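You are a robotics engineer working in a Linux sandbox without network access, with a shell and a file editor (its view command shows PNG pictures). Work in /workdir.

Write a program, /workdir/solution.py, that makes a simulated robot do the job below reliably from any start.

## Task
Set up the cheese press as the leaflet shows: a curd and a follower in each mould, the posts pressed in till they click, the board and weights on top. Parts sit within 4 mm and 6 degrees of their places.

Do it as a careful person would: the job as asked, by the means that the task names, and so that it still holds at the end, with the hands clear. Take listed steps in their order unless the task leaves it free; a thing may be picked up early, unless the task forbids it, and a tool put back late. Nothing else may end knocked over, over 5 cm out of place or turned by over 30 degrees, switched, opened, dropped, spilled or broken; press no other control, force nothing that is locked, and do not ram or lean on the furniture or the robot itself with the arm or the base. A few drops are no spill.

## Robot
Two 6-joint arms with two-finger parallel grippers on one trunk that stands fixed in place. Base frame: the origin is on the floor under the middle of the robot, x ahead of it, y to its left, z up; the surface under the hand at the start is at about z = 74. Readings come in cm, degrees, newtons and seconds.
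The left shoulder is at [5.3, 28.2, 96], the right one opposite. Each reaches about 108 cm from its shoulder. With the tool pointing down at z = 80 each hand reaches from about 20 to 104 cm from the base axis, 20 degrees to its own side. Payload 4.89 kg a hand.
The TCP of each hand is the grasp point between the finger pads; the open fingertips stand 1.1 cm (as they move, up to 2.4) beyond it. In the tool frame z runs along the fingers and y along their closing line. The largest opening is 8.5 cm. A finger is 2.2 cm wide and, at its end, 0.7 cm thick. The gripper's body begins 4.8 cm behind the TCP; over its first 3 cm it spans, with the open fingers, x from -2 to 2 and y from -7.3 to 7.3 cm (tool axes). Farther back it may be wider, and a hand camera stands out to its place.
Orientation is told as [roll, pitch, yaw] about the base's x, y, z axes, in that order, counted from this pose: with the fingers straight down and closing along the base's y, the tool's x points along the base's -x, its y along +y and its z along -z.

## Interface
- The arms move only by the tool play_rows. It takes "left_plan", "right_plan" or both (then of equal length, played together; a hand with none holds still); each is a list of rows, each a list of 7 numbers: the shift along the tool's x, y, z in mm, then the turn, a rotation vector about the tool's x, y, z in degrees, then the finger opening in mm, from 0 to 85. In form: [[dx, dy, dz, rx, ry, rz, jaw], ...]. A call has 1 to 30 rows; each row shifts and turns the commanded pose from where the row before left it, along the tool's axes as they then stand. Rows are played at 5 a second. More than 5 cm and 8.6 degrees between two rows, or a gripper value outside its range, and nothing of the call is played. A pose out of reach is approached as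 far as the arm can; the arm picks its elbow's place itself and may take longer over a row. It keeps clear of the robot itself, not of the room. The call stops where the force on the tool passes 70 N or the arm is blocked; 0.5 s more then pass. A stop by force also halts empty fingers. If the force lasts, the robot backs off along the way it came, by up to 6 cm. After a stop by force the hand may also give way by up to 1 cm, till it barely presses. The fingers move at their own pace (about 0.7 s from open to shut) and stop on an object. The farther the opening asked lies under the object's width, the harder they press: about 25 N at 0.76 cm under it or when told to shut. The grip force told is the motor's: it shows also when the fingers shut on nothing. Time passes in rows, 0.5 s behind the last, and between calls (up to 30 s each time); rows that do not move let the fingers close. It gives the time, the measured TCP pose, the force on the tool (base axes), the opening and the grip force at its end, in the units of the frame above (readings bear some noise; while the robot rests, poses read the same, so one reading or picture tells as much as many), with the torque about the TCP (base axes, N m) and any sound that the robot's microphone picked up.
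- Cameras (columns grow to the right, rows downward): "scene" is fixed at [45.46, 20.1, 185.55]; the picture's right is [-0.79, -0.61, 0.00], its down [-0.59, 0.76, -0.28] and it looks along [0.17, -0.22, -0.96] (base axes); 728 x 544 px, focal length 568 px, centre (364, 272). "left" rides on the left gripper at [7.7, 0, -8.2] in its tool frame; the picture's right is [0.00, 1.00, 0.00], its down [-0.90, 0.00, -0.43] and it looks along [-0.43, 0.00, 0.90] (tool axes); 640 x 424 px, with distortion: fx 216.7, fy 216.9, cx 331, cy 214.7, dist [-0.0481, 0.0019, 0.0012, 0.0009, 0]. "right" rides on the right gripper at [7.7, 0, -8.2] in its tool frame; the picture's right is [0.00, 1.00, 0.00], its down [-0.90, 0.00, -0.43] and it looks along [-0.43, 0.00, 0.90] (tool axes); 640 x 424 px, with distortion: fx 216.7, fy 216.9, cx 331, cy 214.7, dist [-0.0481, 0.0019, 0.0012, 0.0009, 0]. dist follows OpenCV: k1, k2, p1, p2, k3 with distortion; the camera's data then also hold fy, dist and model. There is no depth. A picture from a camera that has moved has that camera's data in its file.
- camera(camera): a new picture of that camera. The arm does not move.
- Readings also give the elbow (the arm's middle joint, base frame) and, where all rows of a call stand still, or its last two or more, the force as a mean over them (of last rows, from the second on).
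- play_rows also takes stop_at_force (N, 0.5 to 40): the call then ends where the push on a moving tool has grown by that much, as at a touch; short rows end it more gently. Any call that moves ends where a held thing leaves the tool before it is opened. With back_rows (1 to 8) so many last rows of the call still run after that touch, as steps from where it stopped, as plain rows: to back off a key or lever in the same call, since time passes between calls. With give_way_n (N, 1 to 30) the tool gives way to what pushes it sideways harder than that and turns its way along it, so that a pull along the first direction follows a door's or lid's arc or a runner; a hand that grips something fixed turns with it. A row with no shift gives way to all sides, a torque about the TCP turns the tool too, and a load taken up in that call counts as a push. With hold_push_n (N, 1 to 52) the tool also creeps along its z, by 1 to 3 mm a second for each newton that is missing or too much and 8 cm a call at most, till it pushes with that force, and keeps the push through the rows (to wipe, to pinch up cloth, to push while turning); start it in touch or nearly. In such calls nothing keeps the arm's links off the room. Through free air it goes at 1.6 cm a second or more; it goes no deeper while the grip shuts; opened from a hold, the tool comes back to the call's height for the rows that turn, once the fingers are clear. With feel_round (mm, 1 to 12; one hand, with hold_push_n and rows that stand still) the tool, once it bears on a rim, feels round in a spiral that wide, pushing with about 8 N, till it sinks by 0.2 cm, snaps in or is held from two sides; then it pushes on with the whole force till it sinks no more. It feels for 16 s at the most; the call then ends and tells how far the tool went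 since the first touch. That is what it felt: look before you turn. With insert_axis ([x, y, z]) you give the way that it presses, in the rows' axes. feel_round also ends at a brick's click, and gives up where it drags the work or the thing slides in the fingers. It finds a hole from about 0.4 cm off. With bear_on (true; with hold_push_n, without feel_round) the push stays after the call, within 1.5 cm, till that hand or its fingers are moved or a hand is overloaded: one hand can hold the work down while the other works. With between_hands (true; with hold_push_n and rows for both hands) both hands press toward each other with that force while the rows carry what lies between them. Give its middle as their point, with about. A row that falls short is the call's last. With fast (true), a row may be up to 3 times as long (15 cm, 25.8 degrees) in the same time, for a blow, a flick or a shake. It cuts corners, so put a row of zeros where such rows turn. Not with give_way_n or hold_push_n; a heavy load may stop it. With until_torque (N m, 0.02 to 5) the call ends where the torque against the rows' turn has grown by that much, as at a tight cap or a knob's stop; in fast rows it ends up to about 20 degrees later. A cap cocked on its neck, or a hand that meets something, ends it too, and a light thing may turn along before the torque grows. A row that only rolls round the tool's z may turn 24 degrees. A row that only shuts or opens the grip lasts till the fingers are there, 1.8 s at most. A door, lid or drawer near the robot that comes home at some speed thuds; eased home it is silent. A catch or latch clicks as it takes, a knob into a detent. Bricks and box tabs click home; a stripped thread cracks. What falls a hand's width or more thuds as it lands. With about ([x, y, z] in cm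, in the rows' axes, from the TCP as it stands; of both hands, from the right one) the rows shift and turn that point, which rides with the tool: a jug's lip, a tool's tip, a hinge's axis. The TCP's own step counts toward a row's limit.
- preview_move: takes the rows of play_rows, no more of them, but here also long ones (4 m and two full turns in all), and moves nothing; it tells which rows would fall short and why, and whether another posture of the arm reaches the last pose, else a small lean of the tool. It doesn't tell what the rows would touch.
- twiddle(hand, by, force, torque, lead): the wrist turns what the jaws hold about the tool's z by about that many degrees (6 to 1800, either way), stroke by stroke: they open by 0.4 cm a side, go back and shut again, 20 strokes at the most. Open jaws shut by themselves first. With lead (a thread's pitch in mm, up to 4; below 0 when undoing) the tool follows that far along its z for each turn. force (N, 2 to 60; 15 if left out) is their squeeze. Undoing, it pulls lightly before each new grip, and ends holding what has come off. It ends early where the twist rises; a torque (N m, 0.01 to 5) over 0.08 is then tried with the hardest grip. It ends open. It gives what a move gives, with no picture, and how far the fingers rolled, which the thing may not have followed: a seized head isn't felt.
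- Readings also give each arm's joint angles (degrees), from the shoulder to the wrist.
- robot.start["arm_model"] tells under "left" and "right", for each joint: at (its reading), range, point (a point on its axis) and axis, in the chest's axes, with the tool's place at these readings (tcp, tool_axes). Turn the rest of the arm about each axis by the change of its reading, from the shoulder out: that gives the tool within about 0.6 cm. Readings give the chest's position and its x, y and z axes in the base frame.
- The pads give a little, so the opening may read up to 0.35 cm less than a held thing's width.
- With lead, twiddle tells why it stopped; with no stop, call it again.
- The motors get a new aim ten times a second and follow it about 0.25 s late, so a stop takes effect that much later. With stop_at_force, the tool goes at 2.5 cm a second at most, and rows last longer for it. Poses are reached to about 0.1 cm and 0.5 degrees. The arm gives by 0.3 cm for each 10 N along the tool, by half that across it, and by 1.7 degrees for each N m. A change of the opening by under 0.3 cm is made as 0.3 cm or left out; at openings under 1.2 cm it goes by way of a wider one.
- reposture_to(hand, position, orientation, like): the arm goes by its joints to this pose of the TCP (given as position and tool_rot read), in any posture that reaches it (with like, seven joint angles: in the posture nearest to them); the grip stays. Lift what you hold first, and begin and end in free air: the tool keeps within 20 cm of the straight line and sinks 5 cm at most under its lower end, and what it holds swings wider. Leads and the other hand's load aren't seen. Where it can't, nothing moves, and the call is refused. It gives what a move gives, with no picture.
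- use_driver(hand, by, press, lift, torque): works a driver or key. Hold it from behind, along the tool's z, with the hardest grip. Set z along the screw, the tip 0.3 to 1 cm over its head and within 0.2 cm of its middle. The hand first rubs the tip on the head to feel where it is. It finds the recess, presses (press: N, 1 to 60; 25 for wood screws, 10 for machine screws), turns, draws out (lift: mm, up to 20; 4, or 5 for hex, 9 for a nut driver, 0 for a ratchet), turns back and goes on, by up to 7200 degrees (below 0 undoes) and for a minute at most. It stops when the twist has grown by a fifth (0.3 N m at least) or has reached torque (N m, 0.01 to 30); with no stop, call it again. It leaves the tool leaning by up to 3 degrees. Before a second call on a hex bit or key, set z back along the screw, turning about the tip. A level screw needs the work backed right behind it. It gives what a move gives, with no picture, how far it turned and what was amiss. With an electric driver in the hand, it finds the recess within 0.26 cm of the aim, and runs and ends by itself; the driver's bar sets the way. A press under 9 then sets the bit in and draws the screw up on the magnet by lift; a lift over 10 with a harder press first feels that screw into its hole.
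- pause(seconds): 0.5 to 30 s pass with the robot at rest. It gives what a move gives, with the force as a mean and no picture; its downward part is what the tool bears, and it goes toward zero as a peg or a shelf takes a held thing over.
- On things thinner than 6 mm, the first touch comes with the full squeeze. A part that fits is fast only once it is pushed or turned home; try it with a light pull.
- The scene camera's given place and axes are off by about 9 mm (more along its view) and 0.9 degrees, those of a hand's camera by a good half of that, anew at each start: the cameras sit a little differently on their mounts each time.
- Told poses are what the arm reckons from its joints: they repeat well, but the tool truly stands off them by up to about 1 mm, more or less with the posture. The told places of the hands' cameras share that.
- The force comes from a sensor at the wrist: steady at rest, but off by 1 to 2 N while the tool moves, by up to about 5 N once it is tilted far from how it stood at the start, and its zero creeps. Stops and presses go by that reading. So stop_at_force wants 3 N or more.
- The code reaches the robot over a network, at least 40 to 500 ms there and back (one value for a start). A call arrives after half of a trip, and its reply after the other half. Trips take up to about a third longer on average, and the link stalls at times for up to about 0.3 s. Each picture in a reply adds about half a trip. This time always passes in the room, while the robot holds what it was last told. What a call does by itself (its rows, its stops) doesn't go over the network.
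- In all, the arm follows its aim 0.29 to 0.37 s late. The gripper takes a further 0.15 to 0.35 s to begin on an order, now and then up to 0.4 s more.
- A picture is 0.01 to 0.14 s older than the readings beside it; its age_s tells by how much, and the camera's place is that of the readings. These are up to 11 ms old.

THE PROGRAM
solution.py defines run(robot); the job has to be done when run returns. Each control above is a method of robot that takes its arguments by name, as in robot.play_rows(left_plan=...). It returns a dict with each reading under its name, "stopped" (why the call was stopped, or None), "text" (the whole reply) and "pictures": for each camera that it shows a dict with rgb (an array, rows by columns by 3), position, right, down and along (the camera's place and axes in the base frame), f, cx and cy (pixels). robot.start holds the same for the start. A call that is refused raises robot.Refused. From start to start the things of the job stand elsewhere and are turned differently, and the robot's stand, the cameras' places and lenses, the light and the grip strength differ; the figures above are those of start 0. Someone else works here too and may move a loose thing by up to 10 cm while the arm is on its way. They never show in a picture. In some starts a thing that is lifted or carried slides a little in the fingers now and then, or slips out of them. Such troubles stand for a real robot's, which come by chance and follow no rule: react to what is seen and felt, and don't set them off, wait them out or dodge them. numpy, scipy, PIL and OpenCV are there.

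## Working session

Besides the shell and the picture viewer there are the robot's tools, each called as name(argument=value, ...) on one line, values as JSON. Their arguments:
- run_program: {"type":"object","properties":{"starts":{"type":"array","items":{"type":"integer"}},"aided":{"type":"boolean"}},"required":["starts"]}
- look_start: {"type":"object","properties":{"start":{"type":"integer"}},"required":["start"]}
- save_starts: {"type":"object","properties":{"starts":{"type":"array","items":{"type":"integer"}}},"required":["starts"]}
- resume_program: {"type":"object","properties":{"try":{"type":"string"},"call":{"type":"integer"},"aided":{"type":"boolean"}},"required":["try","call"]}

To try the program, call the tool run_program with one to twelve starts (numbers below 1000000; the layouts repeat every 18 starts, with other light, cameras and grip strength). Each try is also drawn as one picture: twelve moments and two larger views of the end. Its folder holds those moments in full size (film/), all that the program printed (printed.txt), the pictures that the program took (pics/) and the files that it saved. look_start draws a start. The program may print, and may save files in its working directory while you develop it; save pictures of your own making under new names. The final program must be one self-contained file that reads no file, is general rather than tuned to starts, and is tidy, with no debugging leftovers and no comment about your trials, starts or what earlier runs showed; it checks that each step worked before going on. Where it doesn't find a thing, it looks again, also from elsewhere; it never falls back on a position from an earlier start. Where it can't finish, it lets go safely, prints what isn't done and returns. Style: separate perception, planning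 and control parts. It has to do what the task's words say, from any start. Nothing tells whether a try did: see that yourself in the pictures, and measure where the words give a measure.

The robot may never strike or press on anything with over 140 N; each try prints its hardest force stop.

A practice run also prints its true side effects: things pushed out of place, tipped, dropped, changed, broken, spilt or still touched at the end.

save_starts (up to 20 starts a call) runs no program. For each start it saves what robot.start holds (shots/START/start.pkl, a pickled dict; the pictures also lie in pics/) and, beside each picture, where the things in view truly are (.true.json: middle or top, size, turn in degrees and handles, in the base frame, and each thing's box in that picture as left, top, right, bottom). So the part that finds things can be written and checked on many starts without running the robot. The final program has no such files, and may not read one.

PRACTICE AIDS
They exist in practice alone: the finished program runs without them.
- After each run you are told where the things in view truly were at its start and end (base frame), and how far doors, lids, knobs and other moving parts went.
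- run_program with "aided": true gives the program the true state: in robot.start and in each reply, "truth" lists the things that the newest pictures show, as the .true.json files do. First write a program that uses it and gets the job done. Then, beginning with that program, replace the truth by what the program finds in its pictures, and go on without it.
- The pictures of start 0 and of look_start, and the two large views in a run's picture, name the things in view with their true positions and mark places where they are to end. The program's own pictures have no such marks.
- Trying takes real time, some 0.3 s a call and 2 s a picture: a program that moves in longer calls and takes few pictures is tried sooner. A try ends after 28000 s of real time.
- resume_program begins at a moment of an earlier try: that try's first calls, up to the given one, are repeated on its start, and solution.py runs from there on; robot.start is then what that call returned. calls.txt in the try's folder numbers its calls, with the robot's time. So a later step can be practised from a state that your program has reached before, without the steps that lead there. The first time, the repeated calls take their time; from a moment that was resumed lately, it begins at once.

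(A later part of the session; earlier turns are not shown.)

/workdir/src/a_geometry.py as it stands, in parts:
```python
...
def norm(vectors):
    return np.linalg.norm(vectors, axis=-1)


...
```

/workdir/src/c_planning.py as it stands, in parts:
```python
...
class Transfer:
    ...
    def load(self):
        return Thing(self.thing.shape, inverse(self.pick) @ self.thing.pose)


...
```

View /workdir/runs/037_start1001/film.png

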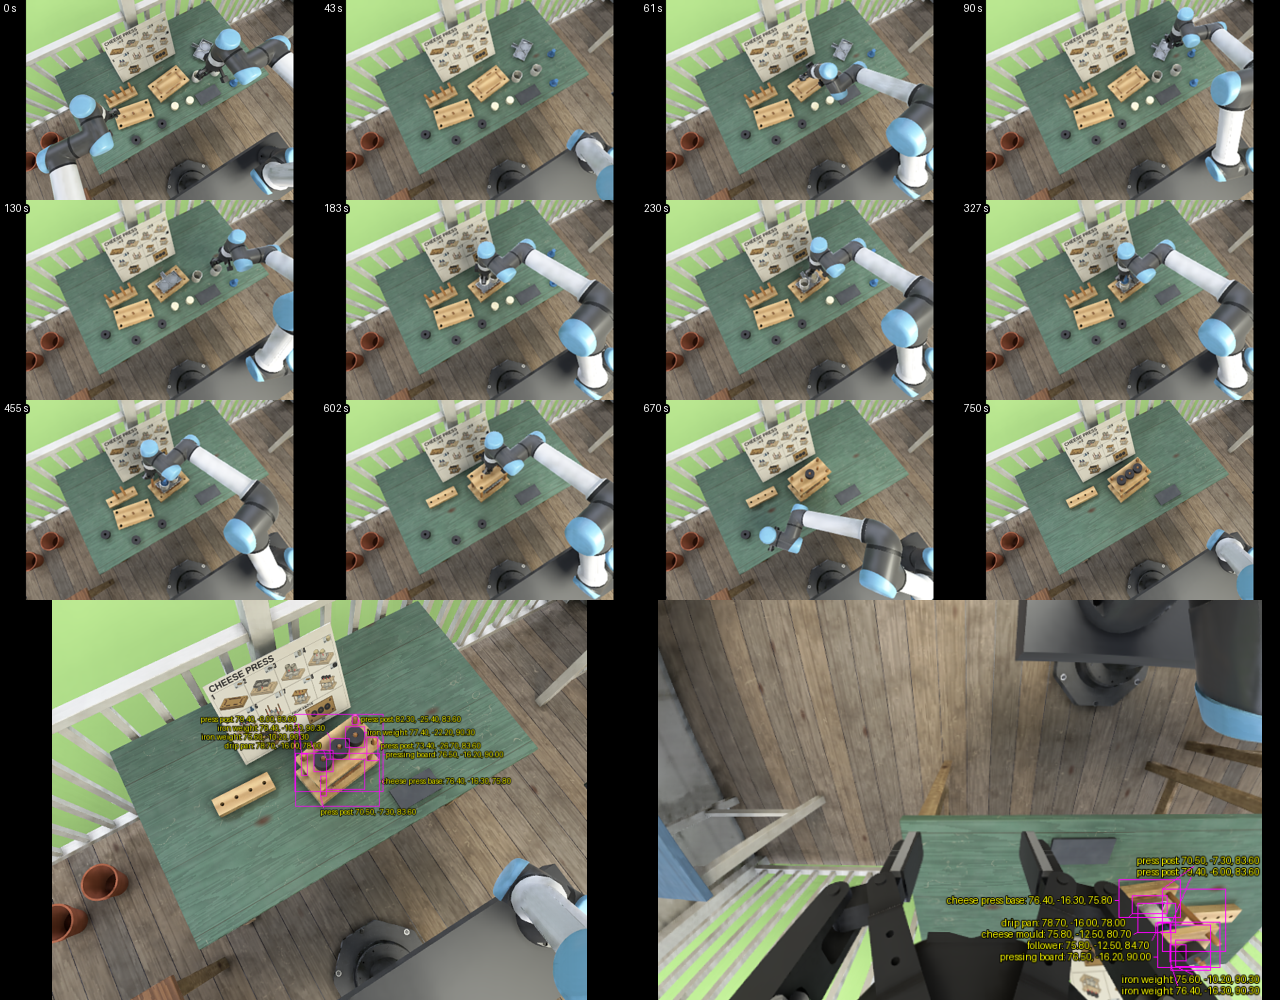

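View /workdir/runs/037_start1008/film.png

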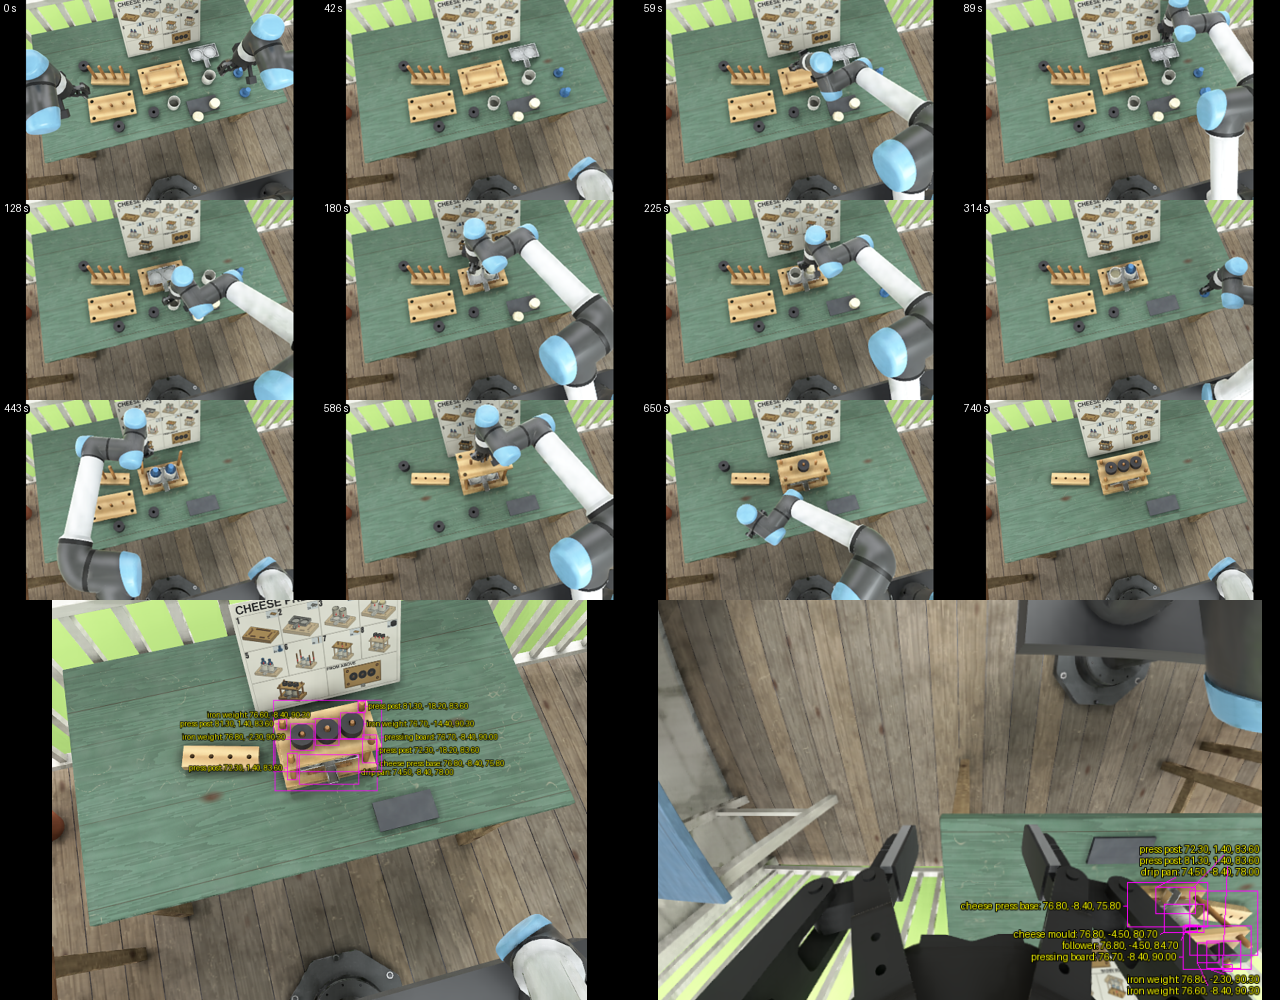

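```bash
cd /workdir && md5sum solution.py && ls runs/037_start1001 runs/037_start1001/film && ls runs/037_start1001/pics | grep png | wc -l && ls runs/037_start1001/pics | grep png | tail -8 && head -c 1500 runs/037_start1001/calls.txt
```

```text
f82445a0b09a640617c41444c8898fb1  solution.py
runs/037_start1001:
calls.txt
film
film.png
pics
printed.txt
solution.py

runs/037_start1001/film:
00_0s.png
01_43s.png
02_61s.png
03_90s.png
04_130s.png
05_183s.png
06_230s.png
07_327s.png
08_455s.png
09_602s.png
10_670s.png
11_750s.png
93
383_right.png
386_right.png
391_right.png
395_left.png
399_left.png
405_left.png
408_left.png
413_left.png
1 3.9 s play_rows
2 7.6 s play_rows
3 7.9 s camera
4 16.9 s play_rows
5 17.1 s camera
6 21.2 s play_rows
7 21.5 s camera
8 25.7 s play_rows
9 26.0 s camera
10 30.2 s play_rows
11 30.5 s camera
12 34.5 s play_rows
13 34.7 s camera
14 42.6 s play_rows
15 42.9 s camera
16 43.4 s camera
17 51.9 s play_rows
18 52.2 s camera
19 56.2 s play_rows
20 56.5 s camera
21 60.7 s play_rows
22 61.0 s camera
23 65.2 s play_rows
24 65.5 s camera
25 69.5 s play_rows
26 69.7 s camera
27 76.7 s play_rows
28 77.0 s camera
29 77.5 s camera
30 83.4 s play_rows
31 87.5 s play_rows
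32 87.8 s camera
33 89.7 s play_rows
34 93.3 s play_rows
35 93.6 s camera
36 95.0 s play_rows
37 96.7 s play_rows
38 98.0 s play_rows
39 100.3 s play_rows
40 105.3 s play_rows
41 105.5 s camera
42 107.0 s play_rows
43 109.3 s play_rows
44 109.6 s camera
45 111.1 s play_rows
46 113.2 s play_rows
47 118.1 s play_rows
48 120.4 s play_rows
49 122.2 s play_rows
50 122.4 s camera
51 124.2 s play_rows
52 126.5 s play_rows
53 129.8 s play_rows
54 130.1 s camera
55 131.8 s play_rows
56 134.8 s play_rows
57 135.1 s camera
58 136.6 s play_rows
59 138.8 s play_rows
60 140.1 s play_rows
61 142.4 s play_rows
62 146.8 s play_rows
63 147.0 s camera
64 148.6 s play_rows
65 150.4 s play_rows
66 150.7 s camera
67 152.2 s play_rows
68 155.2 s play_rows
69 156.8 s play_rows
70 158.8 s play_rows
71 159.1 s camera
72 160.7 s play_rows
73 162.2 s play_rows
74 164.5 s play_rows
75 164.8 s camera
76 166.4 s play_rows
77 169.5 s play_rows
78 169.8 s 
```

```bash
cd /workdir && ls runs/037_start1001/pics | grep png | tr '\n' ' '; echo; cat runs/037_start1001/pics/413_left.json; echo; for s in 1000 1001 1002 1003 1004 1005 1006 1007 1008 1009 1010 1011; do echo -n "$s: "; ls runs/037_start$s/pics | grep scene.png | tr '\n' ' '; echo; done; grep -n -i "click" solution.py
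```

```text
000_left.png 000_right.png 000_scene.png 004_scene.png 007_left.png 009_left.png 012_left.png 014_left.png 017_left.png 020_scene.png 021_scene.png 024_right.png 026_right.png 029_right.png 031_right.png 034_right.png 037_scene.png 038_scene.png 042_right.png 046_right.png 054_right.png 058_right.png 066_right.png 071_right.png 074_right.png 082_right.png 085_right.png 091_right.png 096_right.png 099_right.png 106_right.png 110_right.png 116_right.png 120_right.png 124_right.png 131_right.png 134_right.png 139_right.png 144_right.png 147_right.png 155_right.png 159_right.png 164_right.png 168_right.png 171_right.png 178_right.png 181_right.png 186_right.png 191_right.png 194_right.png 201_right.png 204_right.png 209_right.png 214_right.png 217_right.png 224_right.png 227_right.png 232_right.png 243_left.png 247_left.png 253_left.png 256_left.png 262_left.png 272_right.png 275_right.png 282_right.png 285_right.png 290_right.png 301_left.png 304_left.png 311_left.png 314_left.png 319_left.png 329_right.png 332_right.png 338_right.png 341_right.png 347_right.png 351_right.png 354_right.png 361_right.png 364_right.png 369_right.png 373_right.png 376_right.png 383_right.png 386_right.png 391_right.png 395_left.png 399_left.png 405_left.png 408_left.png 413_left.png 
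{"position": [74.4, -2.85, 105.38], "right": [0.9893, 0.146, 0.0037], "down": [0.1313, -0.9003, 0.415], "along": [0.064, -0.41, -0.9098], "f": 216.7, "cx": 331.0, "cy": 214.7, "fy": 216.9, "dist": [-0.0481, 0.0019, 0.0012, 0.0009, 0], "model": "radial", "age_s": 0.025}
1000: 000_scene.png 004_scene.png 020_scene.png 021_scene.png 037_scene.png 038_scene.png 061_scene.png 157_scene.png 
1001: 000_scene.png 004_scene.png 020_scene.png 021_scene.png 037_scene.png 038_scene.png 
1002: 000_scene.png 004_scene.png 029_scene.png 045_scene.png 046_scene.png 062_scene.png 063_scene.png 
1003: 000_scene.png 004_scene.png 020_scene.png 021_scene.png 060_scene.png 061_scene.png 
1004: 000_scene.png 004_scene.png 020_scene.png 021_scene.png 037_scene.png 038_scene.png 039_scene.png 059_scene.png 084_scene.png 098_scene.png 121_scene.png 
1005: 000_scene.png 004_scene.png 020_scene.png 021_scene.png 037_scene.png 038_scene.png 060_scene.png 
1006: 000_scene.png 004_scene.png 021_scene.png 022_scene.png 039_scene.png 040_scene.png 
1007: 000_scene.png 004_scene.png 020_scene.png 021_scene.png 037_scene.png 038_scene.png 419_scene.png 
1008: 000_scene.png 004_scene.png 020_scene.png 021_scene.png 037_scene.png 038_scene.png 
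1009: 000_scene.png 004_scene.png 020_scene.png 021_scene.png 037_scene.png 038_scene.png 
1010: 000_scene.png 004_scene.png 020_scene.png 021_scene.png 037_scene.png 038_scene.png 
1011: 000_scene.png 004_scene.png 020_scene.png 021_scene.png 037_scene.png 038_scene.png 095_scene.png 
1664:        self.clicked = False
1674:        self.clicked |= any(word in str(reply.get("heard", "")) for word in ("snap", "click"))
2083:        """Presses a post down with shut fingertips till it clicks."""
2090:            if hand.feel_down(top[2, 3] - 0.6, 5) and not hand.clicked:
2093:            if hand.clicked:
2095:        raise Trouble("a post did not click")
2116:        if seat.shape is POST and not any(hand.clicked for hand in self.hands.values()):
2119:            hand.clicked = False
```

```bash
cd /workdir && cat src/e_job.py
```

```text
# =============================================================================
# The job
# =============================================================================

CALIBRATION_LOOKS = [(26, 0, 0), (17, 80, 0), (17, 0, 30), (17, -80, 0), (15, 0, -10)]
CLOSE_LOOKS = [(17, 0, 25), (17, 50, 0), (17, -50, 0)]
TOUR = [(0.15, 0.3), (0.15, 0.8), (0.38, 0.8), (0.38, 0.3),
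        (0.62, 0.3), (0.62, 0.8), (0.85, 0.8), (0.85, 0.3)]
TOUR_CHANGES = [(0.0, 34), (0.09, 42), (-0.09, 37)]
NUDGES = [np.zeros((1, 3)), np.zeros((1, 3)), circle(0.15, 0, count=6), circle(0.32, 0, count=10)]
ATTEMPTS = 9


class Job:
    def __init__(self, robot):
        scene = Camera(robot, "scene")
        self.overhead = scene if tilt(scene.first.told) > 148 else None
        self.hands = {hand.arm: hand for hand in (Hand(robot, "left"), Hand(robot, "right"))}
        self.bench = None
        self.doubt = 3.0        # how far off the map may be; 0 once the cameras are calibrated
        self.vain_tours = 0     # how many surveys in a row have left something missing
        self.done = []          # the seats that are finished

    # ---- moving about ----

    def terrain(self):
        return Terrain(self.bench.things if self.bench else [], self.doubt)

    def tools(self):
        return {arm: hand.pose for arm, hand in self.hands.items()}

    def nearest_hand(self, point):
        return min(self.hands.values(), key=lambda hand: norm(hand.arm.shoulder - point))

    def travel(self, hand, goal, opening=None):
        """Brings a hand over everything to the goal, or as near above it as there is room."""
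        for other in self.hands.values():
            if other is not hand and goal is not hand.arm.home:
                self.park(other)
        width = round(max(hand.width, opening or 0), 1)
        path = plan_path(hand.arm, self.terrain(), hand.pose, goal, width, hand.load)
        if path is None:
            raise Trouble(f"there is no free way for the {hand.side} arm")
        if opening is not None and opening != hand.opening:
            hand.follow([path.pop(0)])
            hand.open_to(opening)
        hand.follow(path, pace=3.0 if hand.load else 4.5)

    def park(self, hand):
        if norm(hand.pose[:3, 3] - hand.arm.home[:3, 3]) > 3:
            self.travel(hand, hand.arm.home)

    def look_at(self, hand, target, *how):
        pose = plan_look(hand.arm, self.terrain(), target, *how)
        if pose is None:
            return None
        self.travel(hand, pose, opening=8.5)
        return hand.look()

    # ---- finding things ----

    def overview(self):
        """A view of the whole table; by a raised hand if the fixed camera isn't overhead."""
        if self.overhead is None:
            hand = next(iter(self.hands.values()))
            self.travel(hand, LOOKOUT, opening=8.5)
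            return hand.look()
        for hand in self.hands.values():
            self.park(hand)
        return self.overhead.look()

    def look_around(self):
        """Views of the whole table by the hands' cameras, from elsewhere after a vain tour."""
        low, high = self.bench.table.min(0), self.bench.table.max(0)
        aside, height = TOUR_CHANGES[self.vain_tours % len(TOUR_CHANGES)]
        if self.doubt or BOARD in self.bench.missing():     # it may be lying on top of the posts
            height += 7
        for across, ahead in TOUR:
            target = np.append(low + (high - low) * (ahead, across + aside), TABLE_Z)
            view = self.look_at(self.nearest_hand(target), target, height)
            if view is not None:
                yield view

    def survey(self):
        """Brings the map up to date from above, then has the hands look for what is missing."""
        view = self.overview()
        if self.bench is None or not self.bench.seats:
            self.bench = Bench(view)
            if self.bench.missing():
                self.bench.add_standing([view, *self.look_around()], (0.65, 0.35))
        else:
            self.bench.drop_gone(view)
            self.bench.follow_base(view)
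            views = [view, *self.look_around()]
            self.bench.review(views)
            for thing in self.bench.loose(*STOCK):
                if thing.fallen:
                    self.study(thing, nearest_views(views, thing.middle))
        self.vain_tours = self.vain_tours + 1 if self.bench.missing() else 0

    def study(self, thing, views):
        """Makes sure from close by how a fallen thing lies."""
        hand = self.nearest_hand(thing.middle)
        close = filter(None, (self.look_at(hand, thing.middle, *how) for how in CLOSE_LOOKS))
        found = right_way_round([*views, *close], thing, self.bench.things)
        thing.pose = found.pose
        if found.refuted:
            self.bench.things.remove(thing)

    def calibrate(self, hand):
        """Works out how a hand's camera and the overhead one sit, from views of the base."""
        base = self.bench.base.thing
        if base is None:
            raise Trouble("the base is nowhere to be seen")
        views = [self.look_at(hand, base.middle, *how) for how in CALIBRATION_LOOKS]
        views = [view for view in views if view is not None]
        if not views:
            raise Trouble("the base cannot be looked at from close by")
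        mount, marks, others, agreement = fit_hand_mount(views, base, self.bench.things)
        if min(agreement) < 0.7:
            raise Trouble("the views of the base do not agree")
        hand.camera.mount = mount
        if self.overhead is not None:
            overview = self.overview()
            seen = find_by_outline(overview, marks[0], reach=6)
            overview.pose = marks[0].pose @ inverse(seen.pose) @ overview.pose
            mount, _, agreement = fit_mount([overview], marks, others, FIXED, WIDE)
            if min(agreement) < 0.7:
                raise Trouble("the view from above does not agree with the close ones")
            self.overhead.mount = mount
        self.survey()
        return gap_to_front(views, marks[0])

    # ---- the steps for one part ----

    def choose(self, seat):
        """A part for a seat, a fallen one first, and where it goes: there, or to a better place."""
        parts = self.bench.loose(seat.shape)
        if not parts or (seat.shape in self.bench.missing() and self.vain_tours < 3):
            raise Trouble(f"a {seat.shape.name} is nowhere to be seen")
        standing = [part for part in parts if not part.fallen]
        for group in [[part] for part in parts if part.fallen] + [standing]:
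            terrains = {part: Terrain(without(part, self.bench.things)) for part in group}
            plans = [plan_transfer(self.tools(), part, seat.pose, terrain)
                     for part, terrain in terrains.items()]
            if any(plans):
                return min(filter(None, plans), key=lambda plan: plan.cost), seat
            for part, terrain in terrains.items():
                spots = self.bench.free_spots(self.overview(), part)
                spot = plan_relay(self.tools(), part, seat.pose, terrain, spots)
                if spot is not None:
                    return plan_transfer(self.tools(), part, spot, terrain), Seat(seat.shape, spot)
            if any(map(self.shove, group)):
                raise Trouble(f"a {seat.shape.name} was hemmed in and had to be pushed free")
        raise Trouble(f"no {seat.shape.name} can be brought to its place")

    def shove(self, thing):
        """Pushes a thing along the table to where it can be taken; tells if there was a way."""
        plan = plan_shove(self.tools(), thing, without(thing, self.bench.things), self.bench.table)
        if plan is None:
            return False
        hand, (_, start, way) = self.hands[plan[0]], plan
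        self.travel(hand, start, opening=0.0)
        if not hand.feel_down(start[2, 3], 5, step=0.5):
            hand.feel_along(way, 8, step=0.5)
            thing.pose = shift(*(hand.pose - start)[:2, 3]) @ thing.pose
        self.travel(hand, hand.pose)
        return True

    def observe(self, hand, thing, least_match):
        """Looks at a loose thing from close by; tells how far it is from where it was thought."""
        view, before = hand.look(), thing.middle
        found = locate([view], thing, self.bench.things)
        if found.match < least_match:
            self.bench.things.remove(thing)
            raise Trouble(f"the {thing.shape.name} is not where it was seen")
        thing.pose = found.pose
        for gone in self.bench.drop_gone(view):
            raise Trouble(f"a {gone.shape.name} has left its place")
        return norm(thing.middle - before)

    def pick(self, plan, seat):
        """Takes the plan's thing, following it if it is moved; gives the plan as carried out."""
        thing, name = plan.thing, plan.thing.shape.name
        for _ in range(4):
            hand = self.hands[plan.arm]
            self.travel(hand, plan.pick, plan.grip.approach)
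            self.observe(hand, thing, 0.45)
            terrain = Terrain(without(thing, self.bench.things))
            plan = plan_transfer({plan.arm: hand.pose}, thing, seat.pose, terrain)
            if plan is None:
                break
            hold = inverse(thing.pose) @ plan.pick
            self.travel(hand, plan.pick, plan.grip.approach)
            blocked = hand.feel_down(plan.pick[2, 3], 5, step=0.5)
            shaded = thing.shape is CURD and tilt(thing.pose) > 45      # by the leaning hand
            if not shaded and self.observe(hand, thing, 0.25) > 0.4:
                continue
            if blocked and hand.pose[2, 3] > plan.pick[2, 3] + 0.4:
                break
            spun = aligned(thing.shape.period, hand.pose @ inverse(hold), thing.pose)
            hand.adjust(spun @ hold, np.zeros(3))
            if hand.grasp(thing, plan.grip):
                self.bench.things.remove(thing)
                thing.pose = spun
                return replace(plan, pick=hand.pose)
            hand.open_to(plan.grip.approach)
            if thing.shape is not CURD:
                break
            thing.misses += (hand.pose[:3, 1],)     # it has yielded here; try another side at once
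        thing.misses += (hand.pose[:3, 1],)
        raise Trouble(f"the {name} could not be taken")

    def aim(self, hand, seat):
        """The tool's pose that puts the load in the seat, from a picture that shows both."""
        if hand.load is None:
            raise Trouble(f"the {seat.shape.name} has slipped out of the fingers")
        view = hand.look()
        pads = shift(z=fingertip(hand.width) - 0.9)
        hand.load = locate_held(view, hand.load, pads, self.bench.things)
        if hand.load.refuted:
            raise Trouble(f"the {seat.shape.name} has shifted in the fingers")
        held = Thing(seat.shape, view.tool @ hand.load.pose)
        if seat.support is not None and not self.bench.refit(view, seat, [held]):
            raise Trouble("the press is not where it was")
        return aligned(seat.shape.period, held.pose, seat.pose) @ inverse(hand.load.pose)

    def line_up(self, hand, seat):
        """Brings the load just over its guides; gives the tool's pose for the seated load."""
        for _ in range(5):
            goal = self.aim(hand, seat)
            hover = goal[2, 3] + seat.entry + 0.5
            high = hand.pose[2, 3] > hover + 0.4
            above = shift(z=max(hand.pose[2, 3], hover) - goal[2, 3]) @ goal
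            if hand.adjust(above, hand.load.pose[:3, 3]) and not high:
                break
            if high and hand.feel_down(hover, 6, step=0.5):
                hand.rise(1)
                break
        return goal

    def gauge(self, hand, seat):
        """Learns how far a post has slid in the fingers by setting it on the wood by its socket."""
        outward = seat.pose[:2, 3] - self.bench.base.thing.middle[:2]
        hand.rise(2)
        hand.move_to(shift(*1.5 * outward / norm(outward)) @ hand.pose)
        surface = seat.pose[2, 3] + TENON + hand.pose[2, 3] - (hand.pose @ hand.load.pose)[2, 3]
        if hand.feel_down(surface - 1.0, 4, step=0.2) and hand.load is not None:
            slide = shift(z=surface - hand.pose[2, 3])
            hand.load.pose = inverse(hand.pose) @ slide @ hand.pose @ hand.load.pose
        hand.rise(0.8)

    def insert(self, hand, grip, seat, nudges):
        """Lowers the load into the seat, trying each nudge aside; tells whether it went in."""
        goal = self.line_up(hand, seat)
        start, height = hand.pose, goal[2, 3]
        if seat.shape is CURD:      # the fingers don't fit into a mould, so it slides the rest
            height = raised_clear(self.terrain(), goal, [grip.width], 6.0)[2, 3]
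        for nudge in nudges:
            hand.move_to(shift(*nudge) @ start)
            if seat.shape is CURD:
                inside = not hand.feel_down(height, 4) or hand.pose[2, 3] < height + 0.6
            else:
                inside = hand.sink_to(height)
            if seat.shape is PAN and seat.support:      # on a rail it just swivels in the fingers
                hand.rub(0.25)
            if inside or seat.shape is PAN or not seat.entry:
                return True
            hand.rise(start[2, 3] - hand.pose[2, 3])
        return False

    def put(self, plan, seat):
        """Carries the load to the seat and lets go of it there."""
        hand, load = self.hands[plan.arm], plan.load
        hand.rise(2, pace=0.6)
        seated = aligned(seat.shape.period, plan.place @ load.pose, seat.pose)
        self.travel(hand, shift(z=seat.entry + 1.5) @ seated @ inverse(load.pose))
        for nudges in NUDGES:
            if self.insert(hand, plan.grip, seat, nudges):
                hand.open_to(plan.grip.release)
                return
            if seat.shape is POST:
                self.gauge(hand, seat)
        raise Trouble(f"the {seat.shape.name} does not go into its place")

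    def check(self, hand, seat):
        """Lifts the hand off a part that it has set down, and looks whether that sits right."""
        others, thing = list(self.bench.things), Thing(seat.shape, seat.pose)
        self.bench.things.append(thing)
        self.travel(hand, hand.pose)
        view = hand.look()
        if seat.support is not None:
            self.bench.refit(view, seat, [thing])
        found, right = seat.inspect([view], others)
        self.bench.things = others + [found] if found else others
        if not right:
            raise Trouble(f"the {seat.shape.name} does not sit right")
        seat.thing = found

    def press_home(self, post):
        """Presses a post down with shut fingertips till it clicks."""
        plan = plan_press(self.tools(), post, self.bench.things)
        if plan is None:
            raise Trouble("the top of a post is out of reach")
        hand, top = self.hands[plan[0]], plan[1]
        self.travel(hand, top, opening=0.0)
        for force in (50, 60):
            if hand.feel_down(top[2, 3] - 0.6, 5) and not hand.clicked:
                hand.press(force)
            hand.rise(1)
            if hand.clicked:
                return
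        raise Trouble("a post did not click")

    def fill(self, seat):
        """Brings a part to the seat, by way of a place on the table if need be."""
        for _ in range(3):
            if seat.thing is not None:
                break
            plan, target = self.choose(seat)
            plan = self.pick(plan, target)
            hand = self.hands[plan.arm]
            try:
                self.put(plan, target)
            finally:
                if hand.load is not None:
                    racked = seat.shape is POST and not plan.thing.fallen
                    origin = Seat(seat.shape, plan.thing.pose, TENON * racked)
                    self.put(replace(plan, place=plan.pick), origin)
                    self.bench.things.append(plan.thing)
            self.check(hand, target)
        if seat.thing is None:
            raise Trouble(f"the {seat.shape.name} cannot be brought to its place")
        if seat.shape is POST and not any(hand.clicked for hand in self.hands.values()):
            self.press_home(seat.thing)
        for hand in self.hands.values():
            hand.clicked = False
        self.done.append(seat)

    # ---- the whole ----

    def let_go(self):
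        """Sets down whatever the hands still hold, and lifts them clear."""
        for hand in self.hands.values():
            if hand.is_gripping():
                hand.feel_down(TABLE_Z + 2, 5)
                hand.open_to(min(hand.width + 1.5, 8.5))
            if hand.pose[2, 3] < hand.arm.home[2, 3] - 6:
                hand.rise(5)

    def insist(self, step, *arguments):
        """Runs a step; after any trouble it takes a fresh look at the table and tries again."""
        for attempt in range(ATTEMPTS):
            try:
                if attempt:
                    self.let_go()
                    self.survey()
                return step(*arguments)
            except Trouble as trouble:
                print(f"Trouble: {trouble}.")
        raise Trouble("a step failed too often")

    def build(self):
        self.insist(self.survey)
        for hand in self.hands.values():
            base_pose = self.insist(self.calibrate, hand)
        self.bench.base.thing.pose, self.doubt = base_pose, 0.0
        self.bench.seats = press_seats(self.bench.base)
        for seat in self.bench.seats:
            self.insist(self.fill, seat)

    def withdraw(self):
        self.let_go()
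        for hand in self.hands.values():
            self.park(hand)

    def report(self):
        seats = self.bench.seats if self.bench else []
        left = [seat.shape.name for seat in seats if seat not in self.done]
        if seats and not left:
            return "The cheese press is set up."
        return f"Not done: {', '.join(left) or 'any part of the press'}."


def run(robot):
    job = Job(robot)
    for stage in (job.build, job.withdraw):
        try:
            stage()
        except Trouble as trouble:
            print(f"Stopped: {trouble}.")
    print(job.report())
```

```bash
cd /workdir && cat > dev/m37.py <<'E'
import glob, json, sys, cv2, numpy as np
bases = {1001:(76.4,-16.3),1008:(76.8,-8.4),1009:(73.4,-2.4)}
rows=[]
for s,(x,y) in bases.items():
    tiles=[]
    for f in sorted(glob.glob(f'runs/037_start{s}/pics/*.png')):
        if 'scene' in f: continue
        n=int(f.split('/')[-1][:3])
        j=json.load(open(f[:-4]+'.json')); d=np.array([x,y,82.])-j['position']
        if np.linalg.norm(d[:2])>15 or not 160<n<250: continue
        z=d@j['along']; u=j['cx']+j['f']*(d@j['right'])/z; v=j['cy']+j['f']*(d@j['down'])/z
        im=cv2.imread(f); t=cv2.getRectSubPix(im,(230,200),(float(u),float(v)))
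        cv2.putText(t,f'{s}:{n}',(3,14),0,0.5,(0,0,255),1); tiles.append(t)
    tiles=tiles[:10]+[np.zeros_like(tiles[0])]*(10-len(tiles[:10]))
    rows+= [np.hstack(tiles[:5]),np.hstack(tiles[5:])]
cv2.imwrite('dev/m37.png',np.vstack(rows))
E
python dev/m37.py
```

```text
(no output)
```

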